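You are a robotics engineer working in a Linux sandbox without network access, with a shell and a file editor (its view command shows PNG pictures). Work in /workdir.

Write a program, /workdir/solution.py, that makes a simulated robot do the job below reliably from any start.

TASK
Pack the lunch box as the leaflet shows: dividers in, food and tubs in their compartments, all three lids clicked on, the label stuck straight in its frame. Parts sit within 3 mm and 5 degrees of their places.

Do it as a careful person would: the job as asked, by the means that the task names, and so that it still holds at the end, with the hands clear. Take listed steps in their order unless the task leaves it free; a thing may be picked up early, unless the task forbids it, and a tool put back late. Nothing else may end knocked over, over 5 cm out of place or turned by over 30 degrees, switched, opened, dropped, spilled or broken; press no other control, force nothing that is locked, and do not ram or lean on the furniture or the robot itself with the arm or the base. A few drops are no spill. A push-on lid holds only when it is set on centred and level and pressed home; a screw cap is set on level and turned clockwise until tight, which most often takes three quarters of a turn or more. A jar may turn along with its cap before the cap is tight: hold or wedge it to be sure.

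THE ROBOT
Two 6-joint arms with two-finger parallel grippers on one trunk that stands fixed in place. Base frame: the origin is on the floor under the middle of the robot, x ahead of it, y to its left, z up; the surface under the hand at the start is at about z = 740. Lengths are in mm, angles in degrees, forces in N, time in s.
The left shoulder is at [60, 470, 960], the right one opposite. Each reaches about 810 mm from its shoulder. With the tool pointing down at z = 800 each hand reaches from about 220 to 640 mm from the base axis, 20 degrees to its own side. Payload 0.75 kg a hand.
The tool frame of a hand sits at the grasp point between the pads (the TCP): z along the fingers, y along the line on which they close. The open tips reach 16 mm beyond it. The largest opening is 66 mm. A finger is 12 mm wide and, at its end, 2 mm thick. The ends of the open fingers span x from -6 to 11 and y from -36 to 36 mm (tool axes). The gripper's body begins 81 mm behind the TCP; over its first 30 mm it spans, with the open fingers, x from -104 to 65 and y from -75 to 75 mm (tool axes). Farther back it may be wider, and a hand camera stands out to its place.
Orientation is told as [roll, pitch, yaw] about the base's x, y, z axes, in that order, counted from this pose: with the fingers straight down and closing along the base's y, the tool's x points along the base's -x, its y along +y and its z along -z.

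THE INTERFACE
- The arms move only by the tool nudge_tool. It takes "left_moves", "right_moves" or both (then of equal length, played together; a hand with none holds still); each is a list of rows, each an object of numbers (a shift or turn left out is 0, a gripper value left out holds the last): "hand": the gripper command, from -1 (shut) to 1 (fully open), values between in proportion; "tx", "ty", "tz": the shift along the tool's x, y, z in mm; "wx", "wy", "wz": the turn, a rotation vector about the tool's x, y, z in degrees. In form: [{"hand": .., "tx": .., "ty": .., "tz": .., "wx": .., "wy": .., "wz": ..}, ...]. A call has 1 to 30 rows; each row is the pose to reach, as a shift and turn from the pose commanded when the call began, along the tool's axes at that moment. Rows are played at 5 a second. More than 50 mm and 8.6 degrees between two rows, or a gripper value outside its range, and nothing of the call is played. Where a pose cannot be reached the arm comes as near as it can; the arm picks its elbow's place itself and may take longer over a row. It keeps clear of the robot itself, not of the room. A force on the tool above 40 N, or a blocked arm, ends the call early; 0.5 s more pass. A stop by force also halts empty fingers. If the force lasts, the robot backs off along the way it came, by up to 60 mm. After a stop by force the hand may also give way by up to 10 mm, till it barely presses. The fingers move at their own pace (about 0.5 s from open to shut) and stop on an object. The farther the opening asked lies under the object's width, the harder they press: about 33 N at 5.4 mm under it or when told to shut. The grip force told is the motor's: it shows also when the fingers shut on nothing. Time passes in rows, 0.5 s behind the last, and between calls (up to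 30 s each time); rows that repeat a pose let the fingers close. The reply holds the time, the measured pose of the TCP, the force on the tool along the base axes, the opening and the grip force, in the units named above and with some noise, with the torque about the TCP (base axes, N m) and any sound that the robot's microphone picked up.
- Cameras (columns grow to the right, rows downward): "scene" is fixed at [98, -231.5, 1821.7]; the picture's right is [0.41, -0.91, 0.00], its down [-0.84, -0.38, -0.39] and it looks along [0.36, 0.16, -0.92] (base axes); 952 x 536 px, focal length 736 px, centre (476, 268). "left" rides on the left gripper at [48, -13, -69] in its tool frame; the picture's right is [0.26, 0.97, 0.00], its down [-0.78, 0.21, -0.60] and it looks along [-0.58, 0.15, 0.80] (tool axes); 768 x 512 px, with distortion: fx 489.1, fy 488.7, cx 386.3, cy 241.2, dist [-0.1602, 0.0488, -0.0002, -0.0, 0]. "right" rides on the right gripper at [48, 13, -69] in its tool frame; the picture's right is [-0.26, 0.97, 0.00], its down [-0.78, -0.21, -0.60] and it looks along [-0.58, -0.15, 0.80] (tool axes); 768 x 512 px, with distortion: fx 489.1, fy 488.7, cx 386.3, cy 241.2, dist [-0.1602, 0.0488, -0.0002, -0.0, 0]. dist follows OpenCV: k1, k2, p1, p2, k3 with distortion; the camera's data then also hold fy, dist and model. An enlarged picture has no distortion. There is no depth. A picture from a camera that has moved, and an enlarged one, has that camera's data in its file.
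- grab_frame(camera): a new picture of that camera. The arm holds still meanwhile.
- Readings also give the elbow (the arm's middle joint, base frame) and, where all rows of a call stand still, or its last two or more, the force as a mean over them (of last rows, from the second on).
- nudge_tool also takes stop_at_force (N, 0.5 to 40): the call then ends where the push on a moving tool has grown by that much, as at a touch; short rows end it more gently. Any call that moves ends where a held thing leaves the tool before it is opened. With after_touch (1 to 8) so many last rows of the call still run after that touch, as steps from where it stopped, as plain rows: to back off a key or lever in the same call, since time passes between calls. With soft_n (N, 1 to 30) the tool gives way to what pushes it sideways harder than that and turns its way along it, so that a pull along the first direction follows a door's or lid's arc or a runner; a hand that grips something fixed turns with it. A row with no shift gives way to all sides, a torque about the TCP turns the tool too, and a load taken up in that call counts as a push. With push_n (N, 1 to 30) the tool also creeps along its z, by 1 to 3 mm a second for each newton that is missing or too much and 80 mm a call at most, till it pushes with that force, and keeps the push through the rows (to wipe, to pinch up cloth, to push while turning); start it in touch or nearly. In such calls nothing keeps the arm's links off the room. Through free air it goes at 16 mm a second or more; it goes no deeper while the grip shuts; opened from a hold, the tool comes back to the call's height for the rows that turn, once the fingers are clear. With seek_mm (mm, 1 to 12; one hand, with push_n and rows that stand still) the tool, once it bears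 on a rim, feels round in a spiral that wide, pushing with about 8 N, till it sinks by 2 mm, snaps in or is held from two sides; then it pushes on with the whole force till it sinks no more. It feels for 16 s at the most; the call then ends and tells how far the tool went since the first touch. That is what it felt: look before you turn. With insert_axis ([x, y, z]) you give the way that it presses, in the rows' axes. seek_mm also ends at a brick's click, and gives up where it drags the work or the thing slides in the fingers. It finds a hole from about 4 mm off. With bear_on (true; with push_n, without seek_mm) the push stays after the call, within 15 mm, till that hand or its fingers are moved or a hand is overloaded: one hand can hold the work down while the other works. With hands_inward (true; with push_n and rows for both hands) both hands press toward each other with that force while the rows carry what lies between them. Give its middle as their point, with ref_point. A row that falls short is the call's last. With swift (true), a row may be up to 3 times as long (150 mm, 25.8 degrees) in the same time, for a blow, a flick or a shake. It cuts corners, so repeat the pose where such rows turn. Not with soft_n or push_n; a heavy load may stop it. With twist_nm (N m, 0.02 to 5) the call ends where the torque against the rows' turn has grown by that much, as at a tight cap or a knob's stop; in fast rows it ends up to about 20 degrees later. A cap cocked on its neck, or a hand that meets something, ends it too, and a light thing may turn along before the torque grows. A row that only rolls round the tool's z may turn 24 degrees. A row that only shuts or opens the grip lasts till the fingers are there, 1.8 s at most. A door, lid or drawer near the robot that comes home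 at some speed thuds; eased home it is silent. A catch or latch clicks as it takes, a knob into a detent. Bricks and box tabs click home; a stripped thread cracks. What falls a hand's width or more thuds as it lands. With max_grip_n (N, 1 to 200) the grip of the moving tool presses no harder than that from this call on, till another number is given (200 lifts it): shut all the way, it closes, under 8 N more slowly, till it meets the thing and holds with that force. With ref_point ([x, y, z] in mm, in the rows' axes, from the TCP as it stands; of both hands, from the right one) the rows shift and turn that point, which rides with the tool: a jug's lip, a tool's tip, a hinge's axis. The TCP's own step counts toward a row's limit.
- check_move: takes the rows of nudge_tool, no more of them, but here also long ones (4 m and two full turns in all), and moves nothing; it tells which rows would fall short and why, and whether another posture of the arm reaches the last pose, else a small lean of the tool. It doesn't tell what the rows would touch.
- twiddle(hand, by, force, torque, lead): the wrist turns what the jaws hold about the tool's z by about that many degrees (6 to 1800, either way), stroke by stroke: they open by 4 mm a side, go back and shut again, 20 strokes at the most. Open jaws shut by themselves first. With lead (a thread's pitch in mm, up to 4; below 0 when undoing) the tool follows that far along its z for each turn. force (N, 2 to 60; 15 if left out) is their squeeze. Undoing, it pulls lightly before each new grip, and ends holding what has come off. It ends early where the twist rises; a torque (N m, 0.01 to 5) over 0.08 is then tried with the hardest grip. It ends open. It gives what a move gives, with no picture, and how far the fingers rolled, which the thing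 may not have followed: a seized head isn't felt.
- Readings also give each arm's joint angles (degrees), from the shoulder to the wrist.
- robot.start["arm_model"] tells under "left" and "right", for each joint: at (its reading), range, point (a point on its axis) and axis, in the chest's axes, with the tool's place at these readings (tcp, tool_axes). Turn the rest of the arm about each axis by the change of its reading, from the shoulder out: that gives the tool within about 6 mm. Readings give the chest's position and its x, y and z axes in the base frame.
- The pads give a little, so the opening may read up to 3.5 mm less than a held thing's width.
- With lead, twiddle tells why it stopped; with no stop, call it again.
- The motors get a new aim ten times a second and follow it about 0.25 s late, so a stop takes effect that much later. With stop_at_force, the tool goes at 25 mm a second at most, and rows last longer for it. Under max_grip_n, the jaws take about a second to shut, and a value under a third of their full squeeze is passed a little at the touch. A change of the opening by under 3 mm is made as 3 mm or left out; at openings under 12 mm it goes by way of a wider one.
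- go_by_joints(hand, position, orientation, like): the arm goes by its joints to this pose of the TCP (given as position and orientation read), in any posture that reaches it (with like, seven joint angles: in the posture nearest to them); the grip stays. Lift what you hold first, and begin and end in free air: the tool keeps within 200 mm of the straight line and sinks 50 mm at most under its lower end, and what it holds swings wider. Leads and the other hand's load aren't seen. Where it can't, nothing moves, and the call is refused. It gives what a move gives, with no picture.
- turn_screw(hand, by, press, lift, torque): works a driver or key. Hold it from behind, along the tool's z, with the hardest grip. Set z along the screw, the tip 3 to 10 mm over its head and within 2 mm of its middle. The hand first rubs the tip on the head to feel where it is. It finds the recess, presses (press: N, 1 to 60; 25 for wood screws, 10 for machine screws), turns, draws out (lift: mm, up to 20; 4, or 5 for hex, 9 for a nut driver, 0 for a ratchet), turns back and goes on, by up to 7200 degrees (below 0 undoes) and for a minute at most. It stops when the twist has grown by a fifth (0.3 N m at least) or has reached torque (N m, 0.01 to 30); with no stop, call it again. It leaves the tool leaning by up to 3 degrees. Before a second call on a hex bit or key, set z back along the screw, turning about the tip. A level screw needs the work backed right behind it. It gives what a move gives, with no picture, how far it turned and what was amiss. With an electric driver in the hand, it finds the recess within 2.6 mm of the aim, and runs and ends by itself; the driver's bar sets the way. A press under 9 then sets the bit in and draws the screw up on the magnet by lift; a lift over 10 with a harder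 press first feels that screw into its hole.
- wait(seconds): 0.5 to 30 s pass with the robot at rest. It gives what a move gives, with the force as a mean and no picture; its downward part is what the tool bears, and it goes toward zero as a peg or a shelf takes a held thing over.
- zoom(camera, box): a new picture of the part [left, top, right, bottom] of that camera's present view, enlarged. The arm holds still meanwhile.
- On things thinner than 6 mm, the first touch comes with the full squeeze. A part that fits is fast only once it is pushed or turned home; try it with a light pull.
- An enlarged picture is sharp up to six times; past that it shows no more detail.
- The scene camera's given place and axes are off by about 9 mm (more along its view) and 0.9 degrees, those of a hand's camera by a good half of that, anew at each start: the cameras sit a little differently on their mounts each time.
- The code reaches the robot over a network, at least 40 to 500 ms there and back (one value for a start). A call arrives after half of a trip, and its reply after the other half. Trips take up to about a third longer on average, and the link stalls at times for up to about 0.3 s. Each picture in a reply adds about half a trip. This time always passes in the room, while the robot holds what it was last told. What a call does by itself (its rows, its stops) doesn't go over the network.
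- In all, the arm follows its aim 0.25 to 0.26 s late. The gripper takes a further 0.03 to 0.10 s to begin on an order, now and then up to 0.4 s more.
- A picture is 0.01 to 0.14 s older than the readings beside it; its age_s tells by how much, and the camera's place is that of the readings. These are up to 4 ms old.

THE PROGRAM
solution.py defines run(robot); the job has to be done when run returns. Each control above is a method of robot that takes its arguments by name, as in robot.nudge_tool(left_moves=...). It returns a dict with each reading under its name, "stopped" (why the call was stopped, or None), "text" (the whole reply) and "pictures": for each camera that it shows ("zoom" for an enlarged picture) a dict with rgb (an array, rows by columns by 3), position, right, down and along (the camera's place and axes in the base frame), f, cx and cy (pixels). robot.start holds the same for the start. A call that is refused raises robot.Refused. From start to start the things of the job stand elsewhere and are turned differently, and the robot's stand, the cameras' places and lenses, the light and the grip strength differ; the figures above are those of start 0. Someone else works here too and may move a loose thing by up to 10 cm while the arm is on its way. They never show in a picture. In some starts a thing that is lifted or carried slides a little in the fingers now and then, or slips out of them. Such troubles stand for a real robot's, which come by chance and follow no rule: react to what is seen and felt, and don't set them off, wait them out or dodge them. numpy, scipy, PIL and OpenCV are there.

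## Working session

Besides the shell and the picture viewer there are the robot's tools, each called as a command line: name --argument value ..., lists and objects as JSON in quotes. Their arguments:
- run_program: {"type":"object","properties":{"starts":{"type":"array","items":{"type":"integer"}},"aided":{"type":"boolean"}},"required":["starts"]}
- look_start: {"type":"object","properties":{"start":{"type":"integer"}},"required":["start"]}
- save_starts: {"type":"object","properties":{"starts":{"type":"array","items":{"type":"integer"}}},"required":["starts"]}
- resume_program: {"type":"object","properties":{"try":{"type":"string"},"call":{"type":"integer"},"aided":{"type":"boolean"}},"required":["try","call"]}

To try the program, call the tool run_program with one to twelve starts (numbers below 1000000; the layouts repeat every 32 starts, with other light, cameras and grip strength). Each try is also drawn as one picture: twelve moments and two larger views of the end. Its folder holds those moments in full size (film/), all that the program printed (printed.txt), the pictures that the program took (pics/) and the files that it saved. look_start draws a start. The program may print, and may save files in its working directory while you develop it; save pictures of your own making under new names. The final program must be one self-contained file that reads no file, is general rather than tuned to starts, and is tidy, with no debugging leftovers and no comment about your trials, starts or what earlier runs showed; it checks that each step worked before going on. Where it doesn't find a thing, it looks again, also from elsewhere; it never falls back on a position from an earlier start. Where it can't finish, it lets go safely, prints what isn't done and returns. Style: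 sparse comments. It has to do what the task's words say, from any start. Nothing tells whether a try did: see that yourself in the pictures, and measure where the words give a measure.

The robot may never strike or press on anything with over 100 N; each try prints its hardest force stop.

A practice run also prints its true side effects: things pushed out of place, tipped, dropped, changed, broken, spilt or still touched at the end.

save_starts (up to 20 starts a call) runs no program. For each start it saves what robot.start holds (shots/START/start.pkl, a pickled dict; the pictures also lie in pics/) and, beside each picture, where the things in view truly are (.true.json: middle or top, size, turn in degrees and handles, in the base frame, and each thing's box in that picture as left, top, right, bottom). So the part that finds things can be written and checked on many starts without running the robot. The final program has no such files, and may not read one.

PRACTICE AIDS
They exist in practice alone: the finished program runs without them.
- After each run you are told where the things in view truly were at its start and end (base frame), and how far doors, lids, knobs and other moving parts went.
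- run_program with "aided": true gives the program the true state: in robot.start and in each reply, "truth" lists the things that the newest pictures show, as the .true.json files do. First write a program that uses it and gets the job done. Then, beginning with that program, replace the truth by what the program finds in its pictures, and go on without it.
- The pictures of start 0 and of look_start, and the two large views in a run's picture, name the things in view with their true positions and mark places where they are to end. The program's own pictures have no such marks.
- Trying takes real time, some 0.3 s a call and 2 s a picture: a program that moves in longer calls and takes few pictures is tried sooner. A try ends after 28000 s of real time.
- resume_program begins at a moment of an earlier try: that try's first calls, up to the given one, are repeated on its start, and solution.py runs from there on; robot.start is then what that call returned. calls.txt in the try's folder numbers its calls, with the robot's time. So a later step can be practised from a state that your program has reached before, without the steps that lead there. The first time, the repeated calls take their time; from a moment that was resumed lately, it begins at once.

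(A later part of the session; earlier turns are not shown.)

```bash
cd /workdir && ls && wc -l src/* && cat dev/build.sh && cat src/70_job.py
```

```text
__pycache__
dev
pics
runs
shots
solution.py
src
src_038
src_042
src_043
src_045
src_050
src_054
src_060
src_073
start0
t_cam.py
t_col.py
t_div.py
t_div2.py
t_exp.py
t_fb.py
t_fb2.py
t_fb3.py
t_fing.py
t_fing2.py
t_fing3.py
t_fing4.py
t_fr.py
t_fr2.py
t_fr3.py
t_l40.py
t_l79.py
t_park.py
t_piv.py
t_piv2.py
t_rad.py
t_rad2.py
t_rad3.py
t_rim.py
t_rim2.py
t_rim3.py
t_rim4.py
t_sil.py
v
   302 src/10_core.py
   269 src/20_arm.py
   251 src/30_calib.py
   351 src/40_things.py
   192 src/50_plan.py
   385 src/60_cell.py
   497 src/70_job.py
   357 src/80_lids.py
  2604 total
#!/bin/bash
# build.sh final | build.sh [-r RUN CALL] [extra dev files]
cd /workdir
if [ "$1" = final ]; then cat src/*.py | grep -v -E '^\s*(dbg|checkpoint)\(' > solution.py
else
  cat src/*.py > solution.py
  if [ "$1" = -r ]; then
    python3 -c "
import glob,base64,zlib
f=glob.glob('runs/$2*/cp_$3.pkl')[0]
print('\n_CALL=$3\n_STATE=%r'%base64.b64encode(zlib.compress(open(f,'rb').read())).decode())" >> solution.py || exit 1
    shift 3
  fi
  cat "$@" dev/wrap.py >> solution.py
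fi
python3 -m py_compile solution.py


# ---------------------------------------------------------------- pick and place

SKIRT = 8.5
SMALL = (CROQUETTE, RIB, BITE, ROLL, RADISH, SAUCE, TUB_LID, CAPPED_TUB)
SLIDING = np.array([3.0, 0.7, 2.0, 0.5, 3.0, 2.0])


def holds(arm, kind):
    return arm.gap == 0 and arm.width > max(0.5, kind.width - 8)


class Packer(Cell):
    def lookout(self, arm, tool, thing, gap):
        """A pose close above a grasp from which the hand's camera sees the thing."""
        points, solids = hand_points(gap), self.solids()
        for height in range(80 if thing.kind is BIG_LID else int(thing.kind.height - thing.kind.hold) + 22, 130, 6):
            for pose in (tool * Pose([14, 0, height / tool.R[2, 2]]), tool * Pose([0, 0, height / tool.R[2, 2]])):
                if clearance([pose], points, solids)[0] > 11 and arm.joints(pose, None, 2, 2) is not None:
                    return pose
        return tool.up(CARRY - TABLE)

    def spot(self, arm, thing):
        """Corrects a loose thing's pose by the hand's camera; for a thing in the box, the arm's."""
        kind, before = thing.kind, thing.pose
        if thing.box and kind is not BIG_LID:
            self.trimmed_glance(arm)
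            return
        view = self.glance(arm)
        if isinstance(kind, Divider):
            pose, fitting, visible = fit_pose(kind, thing.pose, [view], LYING * [0, 1, 1, 1, 1, 0.3] + 0.01, 6.0)
            seen = fitting > 0.6 and visible > 0.06
            thing.put(pose, thing.box)
        elif kind is TUB_LID:
            seen = kind.traced(view, before)
            thing.put(seen or before)
        else:
            seen = self.resight(view, thing, 9, 0)
        if not seen:
            thing.put(before)
            # A small thing that the scene camera has twice put in the same place is there.
            if kind is BIG_LID or not (thing.last and norm(thing.last.p - before.p) < 3):
                thing.lose()
                raise Mishap("the %s isn't where it was" % kind.name)
        dbg("   spot", before.to(thing.pose)[[0, 1, 5]])

    def hide_others(self, view, thing):
        for solid in walls(self.box.pose, *BOX, 3):
            if (view.pose.p - solid.pose.p) @ unit((solid.pose.p - self.box.pose.p) * [1, 1, 0]) > 0:
                view.hide(solid.corners(), 2)
        for other in self.things:
            if other.box and other is not thing and other.seat.p[2] + other.kind.height > thing.seat.p[2] + 10:
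                view.hide(other.pose(other.kind.hull), 1.2 * view.pixels_per_mm(other.pose.p))

    def take(self, thing, plan):
        """Returns the thing's pose in tool axes."""
        arm, kind = plan.arm, thing.kind
        wide = max(plan.gap, 36 * (kind in (LONG, SHORT)))
        self.travel(arm, self.lookout(arm, thing.pose * plan.taking, thing, wide), gap=wide)
        self.spot(arm, thing)
        if wide > plan.gap:
            arm.set_gap(plan.gap)
        tool = thing.pose * plan.taking
        height = max(kind.height - kind.hold + 12, min(arm.pose.p[2] - tool.p[2], 45))
        above = tool * Pose([0, 0, height / tool.R[2, 2]])
        above = above if arm.joints(above, arm.q, 2, 2) is not None else tool.up(height)
        arm.go(above, speed=70)
        if plan.gap - grip_width(kind) < 12:
            arm.settle(above, 1.0, PAD, 2.5, 1.5)
        self.lower(arm, tool, 14 if thing.box else 45, 4.5 if kind in SMALL or thing.box else 7.5)
        # Rounded food that is gripped too high is squeezed out of the fingers.
        aim, tall = tool.up(-0.8 * (kind.rough > 1.5)), kind.height > 35
        arm.rest(aim, 1.0 if thing.box else 2.2 if tall else 1.5, PAD, 2.5 if tall else 1.5, 1.2, 3)
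        width = arm.set_gap(0, kind.squeeze, slack=False)
        dbg("   grip", tool.to(arm.pose), "width %.1f force %.1f" % (width, arm.reply[arm.side + "_finger_force"]))
        if abs(width - kind.width) > 4.5 or width < 0.8 or arm.pose(PAD)[2] - aim(PAD)[2] > 4.5:
            arm.set_gap(plan.gap)
            raise Mishap("the fingers missed the %s" % kind.name)
        held, ideal = arm.pose.inv() * thing.pose, plan.hanging.inv()
        ideal.p[[0, 2]] += (held(plan.taking(PAD)) - ideal(plan.taking(PAD)))[[0, 2]]
        roll = np.degrees(np.arcsin(plan.taking.R[1, 2]))
        if kind in (LONG, SHORT) and abs(roll) > 12:
            # Leaning fingers swing a divider's foot out and the rack with it, so that is drawn back.
            arm.go(arm.pose.shifted(thing.pose.R[:, 1] * (np.sign(roll) * 9 - roll)), speed=30, free=False)
        return ideal

    def lower(self, arm, goal, step, lag=4.5, speed=45):
        """Goes down in steps, so that whatever is in the way is only touched lightly."""
        way = arm.pose.p - goal.p
        way = way if norm(way[:2]) > 3.5 else UP * way[2]
        count = max(1, int(np.ceil((way[2] - 2) / step)))
        for left in range(count - 1, -1, -1):
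            stage = goal.shifted(way * left / count)
            done = arm.go(stage, speed=speed)
            dbg("      lower", stage.to(arm.pose), arm.force)
            if not done or arm.pose.p[2] - stage.p[2] > lag:
                # This lag says nothing about where the command lies.
                arm.command = arm.sent if done else arm.command
                raise Mishap("the %s hand met something on its way down" % arm.side)

    def withdraw(self, arm):
        """Draws the open fingers back along their own length."""
        back = arm.pose * Pose([0, 0, -26])
        if arm.pose.p[2] < CARRY + 10 and arm.pose.R[2, 2] > -0.995 and arm.joints(back, arm.q, 2, 2) is not None:
            arm.go(back, speed=50)

    def in_hand(self, arm, thing, held, views):
        if thing.kind in (LONG, SHORT):
            held = self.pivoted(arm, thing.kind, held, views[1])
            shift, fitting, gain = thing.kind.slid(views[0], arm.pose * held, 16)
            dbg("   slid %.1f fit %.2f gain %.2f" % (shift.p[0], fitting, gain))
            return held * shift if fitting > 0.9 and gain > 0.035 and norm(shift.p) > 3 else held
        sigma = SLIDING / thing.kind.rough ** np.array([0, 1, 0.5, 1, 1, 2])
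        pose, fitting, visible = fit_pose(thing.kind.boxed, arm.pose * held, views, sigma, 7.0, arm.pose * Pose(PAD))
        dbg("   in hand", held.to(arm.pose.inv() * pose), "fit %.2f vis %.2f" % (fitting, visible), pose.p, "%.1f %.1f" % (pose.yaw, pose.tilt), truth_of("", pose.p))
        return arm.pose.inv() * pose if fitting > 0.35 and visible > 0.15 else held

    def pivoted(self, arm, kind, held, view):
        """Seen nearly edge-on, a divider shows no more than how far it has turned and sunk between the pads."""
        def slipped(angle, drop):
            return Pose(PAD, ry(angle)) * Pose(-PAD) * held * Pose(-drop * UP)

        def slip(pose):
            seen = arm.pose.inv() * pose
            return np.array([held.to(seen)[4], seen.inv()(PAD)[2] - held.inv()(PAD)[2]])

        fits = [fit_pose(kind, arm.pose * slipped(angle, drop), [view], [1.5, 0.2, 8, 0.15, 8, 0.15], 3.0, arm.pose * Pose(PAD))
                for drop in (0, 9) for angle in (0, -7, 7, -14, 14, -20, 20)]
        pose, fitting, visible = max(fits, key=lambda fit: fit[1] * fit[2] - 0.0003 * np.abs(slip(fit[0])).sum())
        angle, drop = slip(pose)
        dbg("   pivoted %.1f drop %.1f fit %.2f vis %.2f" % (angle, drop, fitting, visible), truth_of("", pose.p))
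        return slipped(angle * (abs(angle) > 2.5), drop * (drop > 4.5)) if fitting > 0.5 and visible > 0.04 else held

    def tool_for(self, kind, goal, held, plan):
        """The tool's pose that brings the held thing to its goal; round and soft things aren't set level anew."""
        tool = goal * held.inv()
        if kind.round or kind.rough > 1:
            R = (goal * plan.hanging).R
            R = R if kind.round else rz(goal.yaw - Pose(R=R @ held.R).yaw) @ R
            middle = UP * kind.height / 2
            # Let go from leaning fingers, a thing slides a little down the lower one.
            tool = Pose(goal(middle) - R @ held(middle) - 2.4 * R[2, 1] * R[:, 1] * [1, 1, 0], R)
        return tool

    def carry(self, thing, plan, held, seat):
        """Brings a gripped thing above its seat in the box or, with no seat, its spot on the table. Returns goal and held."""
        arm, kind = plan.arm, thing.kind
        goal = self.box.pose * seat if seat else plan.end
        tool = self.tool_for(kind, goal, held, plan)
        change = arm.pose.to(tool)
        if seat and norm(change[:3]) < 15 and norm(change[3:]) < 14 and kind not in (LONG, SHORT, TUB_LID, BIG_LID):
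            arm.go(arm.pose.up(3), tool.up(3), speed=20)
            return goal, held
        # Long things hang far down once they turn in the fingers.
        level, look = (CARRY + 30, CARRY + 22) if kind in (LONG, SHORT, BIG_LID) else (CARRY + 10, CARRY)
        while look > CARRY and arm.joints(tool.up(look - goal.p[2]), None, 6, 2) is None:
            look -= 2
        above = tool.up(look - goal.p[2] if seat else 25)
        self.travel(arm, above, thing, held, level=level)
        if not holds(arm, kind):
            raise Mishap("the %s slipped out" % kind.name)
        if not seat:
            return goal, held
        views = [self.box_view()]
        # Under the big lid the rim shows too poorly for more than a check.
        if not self.resight_box(views[0], 12, 4, 0.55 if kind is BIG_LID else 0.78):
            self.track_box()
        if norm((self.box.pose * seat).p - goal.p) > 12:
            raise Mishap("the box has moved")
        if norm(arm.pose.p - above.p) > 40:
            self.travel(arm, above, thing, held, level=level)
            views = [self.box_view()]
        if kind is BIG_LID:
            views.append(self.glance(arm))
        elif kind in (LONG, SHORT):
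            views.append(self.trimmed_glance(arm, (arm.pose * held)(kind.hull)))
        else:
            views = [self.trimmed_glance(arm, (arm.pose * held)(kind.hull))]
            for other in self.things:
                if other.box and kind.marks is None:
                    views[0].hide(other.pose(other.kind.hull))
        return self.box.pose * seat, self.in_hand(arm, thing, held, views)

    def set_down(self, thing, plan, goal, held, boxed):
        arm, kind = plan.arm, thing.kind
        tool = self.tool_for(kind, goal, held, plan)
        middle = held(UP * kind.height / 2)
        if kind is BIG_LID and boxed:
            self.hook_on(arm, goal, held)
            arm.set_gap(24)
            return thing.put(goal, self.box)
        if kind in (LONG, SHORT):
            seat = self.box.pose.inv() * goal
            self.slot_in(arm, thing, seat, held)
            goal = self.box.pose * seat
            arm.relax()
        elif boxed and kind is TUB_LID:
            arm.go(tool.up(9), speed=50)
            arm.settle(tool.up(9), 0.5, middle, 1.2, 1.0)
        elif boxed and arm.pose.p[2] > tool.p[2] + 15:
            entry = tool.up(TABLE + BOX[2] + 3 - goal.p[2])
            arm.go(entry, speed=50)
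            arm.settle(entry, 1.2, middle, 2.0, 1.2)
        if kind not in (LONG, SHORT):
            self.lower(arm, tool.up(1.5), 16 if boxed else 30)
            arm.rest(tool.up(1.5), 0.7 if boxed else 2.5, middle, 1.2, 1.2, 6)
        dbg("   release", tool.to(arm.pose), arm.force)
        if not holds(arm, kind):
            raise Mishap("the %s slipped out" % kind.name)
        gap = self.room_to_open(arm, thing, goal.p[2] if kind is not TUB_LID else TABLE)
        if arm.set_gap(gap, slack=False) < gap - 1.5:
            # Fingers that are wedged between the walls would drag the box along.
            arm.set_gap(arm.width)
        self.withdraw(arm)
        thing.put(goal, self.box if boxed else None)

    def slot_in(self, arm, thing, seat, held):
        """Dips one end of a divider between its guides, sets it against that wall, and then lets the other end in."""
        half, home = thing.kind.half[0], FLOOR - BOX[2]

        def tool(end, shift, first, second):
            slope = np.degrees(np.arcsin((second - first) / (2 * half)))
            return self.box.pose * seat * Pose([end * shift, 0, (first + second) / 2 - home], ry(end * slope)) * held.inv()

        def spare(end):
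            q = arm.joints(tool(end, 5, -10, 9), arm.q, 0.5, 0.0)
            return -np.inf if q is None else min(np.abs(q - arm.limits.T).min(), abs(q[4]))

        def centre(which, first, second):
            arm.settle(tool(end, 0.3, first, second), 1.4, held([which * half, 0, 0]), 2.5, 0.7, 1)
            dbg("      centre", end, tool(end, 0.3, first, second).to(arm.pose), arm.force)

        def push(shift, first, second):
            """Returns whether the box gave way. It turns as it does, so the aim follows it."""
            nonlocal held
            tip, before = np.array([end * half, 0, 8]), self.box.pose * seat
            arm.go(tool(end, shift, first, second), speed=20, free=False)
            dbg("      slot", end, tool(end, shift, first, second).to(arm.pose), arm.force)
            seen = self.resight_box(self.box_view(), 12, 4)
            held = held * Pose([tip[0] - ((self.box.pose * seat).inv() * arm.pose * held)(tip)[0], 0, 0])
            dbg("      drag", seen, (before.inv() * self.box.pose * seat)(tip) - tip, "%.2f" % (before.inv() * self.box.pose * seat).yaw)
            return not seen or end * ((before.inv() * self.box.pose * seat)(tip) - tip)[0] > 0.9

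        # Each try drags the box a little, so the ends take turns where the arm allows.
        end = max((1, -1), key=spare)
        end, thing.dips = -end if thing.dips % 2 and spare(-end) > 8 else end, thing.dips + 1
        arm.go(tool(end, -5, 7, 26), speed=50)
        arm.settle(tool(end, -5, 7, 26), 1.2, held([end * half, 0, 0]), 2.0, 0.5, 6)
        arm.go(tool(end, -5, -3, 16), speed=20, free=False)
        if not any(push(shift, -8, 10) for shift in (3.5, 3, 3, 3, 3)):
            raise Mishap("the %s doesn't meet the wall" % thing.kind.name)
        centre(end, -8, 10)
        push(2, -12, -3.5)
        arm.go(tool(end, 0.8, -12, -3.5), tool(end, 0.5, -12, -8.5), speed=15, free=False)
        centre(-end, -12, -8.5)
        seated = tool(end, 0, home, home)
        try:
            self.lower(arm, tool(end, 0.3, -16, -16), 15, 5.5, 20)
            self.lower(arm, seated, 8, 6)
        except Mishap:
            held = self.pivoted(arm, thing.kind, held, self.glance(arm))
            # Stopped level and nearly down, it is home and only hangs lower in the fingers than it seems to.
            stopped = (self.box.pose * seat).inv() * arm.pose * held
            dbg("      stopped", stopped.p, stopped.tilt)
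            if stopped.p[2] > 11 or stopped.tilt > 4.5:
                # Caught at one end, it turns and wedges, and would lift the box unless it is set level first.
                arm.go(tool(end, 0, -6, -6), speed=15, free=False)
                raise
        arm.go(seated.up(max(-5, arm.pose.p[2] - seated.p[2] - 6)), speed=20, free=False)

    def hook_on(self, arm, goal, held):
        """Hangs one corner of the big lid over the box, draws it against the walls and then lets the rest down."""
        far = -np.sign(held.inv().p[0])
        side = -np.sign(goal.inv()(arm.shoulder)[1])
        outward = np.array([far, side, 0.0])
        corner = outward * BOX + UP * SKIRT

        def tool(shift, height, lean):
            lid = goal * Pose(corner + shift * outward + height * UP, rot(lean * np.array([-5 * side, 3.5 * far, 0])))
            return lid * Pose(-corner) * held.inv()

        arm.go(tool(3, SKIRT + 5, 1), speed=40)
        arm.settle(tool(3, SKIRT + 5, 1), 1.2, held(corner), 1.5, 0.6)
        for stage in (tool(3, 1.5, 1), tool(-2.5, 1.5, 1), tool(-2.5, 0.5, 0.4), tool(-2, -1.5, 0)):
            arm.go(stage, speed=14, free=False)
            dbg("      hook", stage.to(arm.pose), arm.force, truth_of("cream"))

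    def room_to_open(self, arm, thing, floor):
        """The opening that leaves the fingers about as far from other things as from the one they let go."""
        solids = self.solids(thing) + [Solid(standing(0, 0, 0), 2000, 2000, floor - 1)]
        for play in (9, 7, 5.5, 4.5, 3.5):
            gap = min(OPENING, arm.width + 2 * play)
            if clearance([arm.pose], hand_points(round(gap)), solids)[0] > play / 2 - 1:
                break
        return gap

    def free_room(self):
        """Points of the table and the tray, and how far each is from anything that isn't a known loose thing."""
        centre, half = (440, 50), (250, 370)
        view = self.scene(centre, half)
        top, seen, grid = view.flat(view.rgb, centre, half, TABLE, 2.0)
        level = top.mean(2) + 1
        plain = seen & (np.ptp(top, axis=2) < 0.14 * level) & (np.abs(np.log(level / cv2.medianBlur(level, 5))) < 0.05)
        plain &= np.abs(np.log(level / view.brightness)) < 0.35
        for thing in self.things:
            if thing.pose and thing.kind in SMALL:
                plain |= solid_of(thing.kind, thing.pose).distance(grid + 15 * UP) < 22
        plain[:3] = plain[-3:] = plain[:, :3] = plain[:, -3:] = False
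        room = 2.0 * cv2.distanceTransform(cv2.medianBlur(plain.view(np.uint8), 3), cv2.DIST_L2, 5)
        return grid, np.minimum(room, solid_of(LUNCH_BOX, self.box.pose).distance(grid + 15 * UP))

    def relay(self, thing, goal, solids, ground, aside):
        """The cost of going by way of a free spot, and the plan to that spot."""
        kind, (grid, room), best = thing.kind, ground, (np.inf, None)
        for solid in solids:
            room = np.minimum(room, solid.distance(grid + 8 * UP))
        reach = np.array([np.linalg.norm((grid - arm.shoulder)[..., :2], axis=-1) for arm in self.arms])
        distances = [norm((thing.pose.p - arm.shoulder)[:2]) for arm in self.arms]
        # The best spots are in easy reach of both hands; a far thing may first have to be drawn nearer to one.
        wishes = [(np.abs(reach.max(0) - 560), False)] * 6
        if min(distances) > 640 or aside:
            wishes += [(np.abs(reach[np.argmin(distances)] - 580), True)] * 4
        barred = (room < kind.half[1] + 7) | (np.linalg.norm(grid - thing.pose.p, axis=-1) < 100 * aside)
        cramped = 3 * np.maximum(kind.half[0] + 30 - room, 0) + 1e4 * barred
        for unease, roundabout in wishes:
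            index = np.unravel_index((unease + cramped).argmin(), room.shape)
            if cramped[index] >= 1e4 or best[0] < 8:
                break
            for yaw in (0,) if kind.round else range(0, 180, 30):
                spot = standing(*grid[index][:2], self.floor_at(grid[index]), yaw)
                if Solid(spot, *kind.half, 10, kind.corner).distance(grid[room < 1] + 5 * UP).min(initial=9) < 6:
                    continue
                second = best_plan(self.arms, kind, spot, goal, solids, self.leaflet)
                rest = second.cost if second else 14 if roundabout and (aside or unease[index] < 40) else np.inf
                first = rest < best[0] and best_plan(self.arms, kind, thing.pose, spot, solids, self.leaflet)
                if first and first.cost + rest < best[0]:
                    best = (first.cost + rest, first)
            cramped[np.linalg.norm(grid - grid[index], axis=-1) < 30] = 2e4
        return best

    def choose(self, thing, aside, ground, without=None):
        """The plan for a thing's next move, what it costs with what must follow, and whether it ends in the box."""
        kind, goal, solids = thing.kind, self.box.pose * thing.place, self.solids(thing, without)
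        frame = self.box.pose.up(55)(BIG_LID.marks[0, ::12])
        plan = not aside and best_plan(self.arms, kind, thing.pose, goal, solids, self.leaflet,
                                       (4, 2.5, 1) if thing.box and kind is not BIG_LID else (7, 4.5),
                                       (lambda arm, q: 10 * self.covering(arm, q, frame)) if kind is BIG_LID else None)
        cost = plan.cost if plan else np.inf
        if kind in SMALL and (not plan or cost > 12 and not thing.box):
            detour, first = self.relay(thing, goal, solids, ground(), aside)
            if detour + 6 < cost:
                return first, detour, False
        return plan, cost, True

    def in_the_way(self, thing, ground, most):
        """A neighbour, or something between the hands, without which a thing could be moved for less than most."""
        def distance(other):
            return min(norm(other.pose.p - thing.pose.p), 50 + norm(other.pose.p[:2] - [440, 0]) + 100 * bool(other.box))

        others = [other for other in self.things if other is not thing and other.pose and other.kind in SMALL]
        options = [(self.choose(thing, False, ground, other)[1], k, other)
                   for k, other in enumerate(sorted(others, key=distance)[:4])]
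        return next((other for cost, _, other in sorted(options) if cost < most and self.choose(other, True, ground)[0]), None)

    def move(self, thing, aside=False):
        """One pick and place toward the thing's place, or to a spot aside. Returns whether it went to its place."""
        kind, ground = thing.kind, functools.lru_cache(self.free_room)
        if self.tumbled(thing):
            plan = not thing.box and rolling_plan(self.arms, kind, thing.pose, thing.foot, self.solids(thing), self.leaflet)
            dbg("ROLL", plan and (plan.cost, plan.arm.side, 180 - plan.taking.tilt, 180 - plan.hanging.tilt))
            if plan:
                return self.follow(thing, plan, False)
            aside = True
        plan, cost, boxed = self.choose(thing, aside, ground)
        neighbour = (cost > 30 and not aside or not plan and thing.foot is not None) and self.in_the_way(thing, ground, cost - 14)
        if neighbour:
            self.fetch(neighbour, aside=True)
            return False
        if not plan:
            raise Stuck("the %s can't be brought to its place" % kind.name)
        dbg(thing.kind.name, plan.arm.side, "boxed" if boxed else "relay", "cost %.1f lean %.0f" % (plan.cost, 180 - plan.taking.tilt), plan.end.p, plan.arm.joints(thing.pose * plan.taking), plan.arm.joints(plan.end * plan.hanging))
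        return self.follow(thing, plan, boxed)

    def follow(self, thing, plan, boxed):
        boxed = self.deliver(thing, plan, self.take(thing, plan), boxed)
        self.park(plan.arm)
        return boxed

    def tumbled(self, thing):
        """Whether a bite that has fallen lies the wrong way up."""
        if thing.falls and thing.kind is BITE:
            view = self.scene(thing.pose.p, 30)
            self.hide_others(view, thing)
            thing.foot = BITE.foot(view, thing.pose)
            dbg("LOOK", thing.pose.p, truth_of("bite", thing.pose.p), thing.foot)
        return thing.foot is not None

    def deliver(self, thing, plan, held, boxed):
        """Carries a gripped thing to the end of its plan; if it won't go there, back to where it came from."""
        arm, kind, seat = plan.arm, thing.kind, self.box.pose.inv() * plan.end if boxed else None
        origin, back = (thing.pose, thing.box and thing.seat), False
        thing.lose()
        for attempt in range(6):
            try:
                goal, held = self.carry(thing, plan, held, seat)
                self.set_down(thing, plan, goal, held, bool(seat))
                return boxed and not back
            except Mishap as mishap:
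                dbg("   mishap", mishap)
                if not holds(arm, kind):
                    thing.falls += 1
                    thing.lose((arm.pose * held).p)
                    if seat and norm((self.box.pose * seat).p - thing.last.p) < 25 and kind not in (LONG, SHORT):
                        thing.put(self.box.pose * seat, self.box)
                    raise
                if (attempt > 2 or isinstance(mishap, OutOfReach)) and kind not in (LONG, SHORT):
                    (plan.end, seat), back = origin, True
        raise Failed("the %s doesn't go into its place" % kind.name)

    def fetch(self, thing, aside=False):
        """Goes on until a thing has been set down at its place, or aside."""
        spotted = False
        while True:
            checkpoint(self)
            thing.tries += 1
            if thing.tries > 16:
                raise Failed("the %s isn't in its place" % thing.kind.name)
            try:
                if not thing.pose:
                    self.update(thing)
                if not thing.box and not spotted:
                    self.update(thing)
                spotted = False
                if self.move(thing, aside) or aside and not thing.box:
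                    return
            except Mishap as mishap:
                dbg("   mishap", mishap)
                spotted = isinstance(mishap, OutOfReach)
                for arm in self.arms:
                    if arm.gap:
                        self.withdraw(arm)
                    self.park(arm)
                if thing.pose and not thing.box and thing.tries % 3 == 0:
                    thing.lose()
                self.inspect()
                if not aside and thing.miss()[0] < 2.3 and thing.miss()[1] < 4:
                    return

    def inspect(self):
        """Measures where the things in the box lie."""
        view = self.inside_view()
        blocked = view.hidden.copy()
        for thing in self.things:
            view.hidden = blocked.copy()
            if thing.slotted:
                self.resight_divider(view, thing)
            elif thing.box:
                self.hide_others(view, thing)
                seen = self.resight(view, thing, 8, 2 if thing.kind.half[0] > 50 else 12)
                dbg("   lies", thing.kind.name, seen, thing.place.to(thing.seat)[[0, 1]], "%.1f" % wrap(thing.seat.yaw - thing.place.yaw, 180), true_seat(thing))
                if not seen and thing.shown(view) > 0.4:
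                    thing.lose()
                else:
                    self.tumbled(thing)

    def resight_divider(self, view, thing):
        """The one that went in last may stand with an end beside its guides."""
        newest = thing is [other for other in self.things if other.box][-1]
        for first, second in itertools.product((0, 7.5, -7.5) if newest else (0,), repeat=2):
            guess = standing(0, (first + second) / 2, 0, np.degrees((second - first) / (2 * thing.kind.half[0])))
            pose, fitting, _ = fit_pose(thing.kind, self.box.pose * thing.place * guess, [view],
                                        [0.01, 0.6, 0.02, 0.02, 0.02, 0.3 if first or second else 0.09], 1.5)
            dbg("   lies", thing.kind.name, "%.2f" % fitting, first, second, (self.box.pose * thing.place).to(pose)[[0, 1]], true_seat(thing))
            if fitting > 0.7:
                return thing.put(pose, self.box)

    def pack(self, things):
        """Moves the things in their order until all lie in their places."""
        while True:
            amiss = [thing for thing in things if max(thing.miss()[0], 0.62 * thing.miss()[1]) > thing.limit]
            for thing in things:
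                thing.limit = thing.limit if thing in amiss else max(thing.limit, 2.3)
            if not amiss:
                return
            thing, middle_bite = amiss[0], self.of_kind(BITE)[-1]
            thing.placings += bool(thing.box)
            thing.limit = 1.7 + 0.25 * thing.placings
            try:
                if thing.kind is BITE and thing is not middle_bite and middle_bite.box:
                    self.fetch(middle_bite, aside=True)
                self.fetch(thing)
            except Stuck:
                if thing.miss()[0] > 10 or thing.miss()[1] > 16:
                    raise
                thing.limit = 10
            self.inspect()
```

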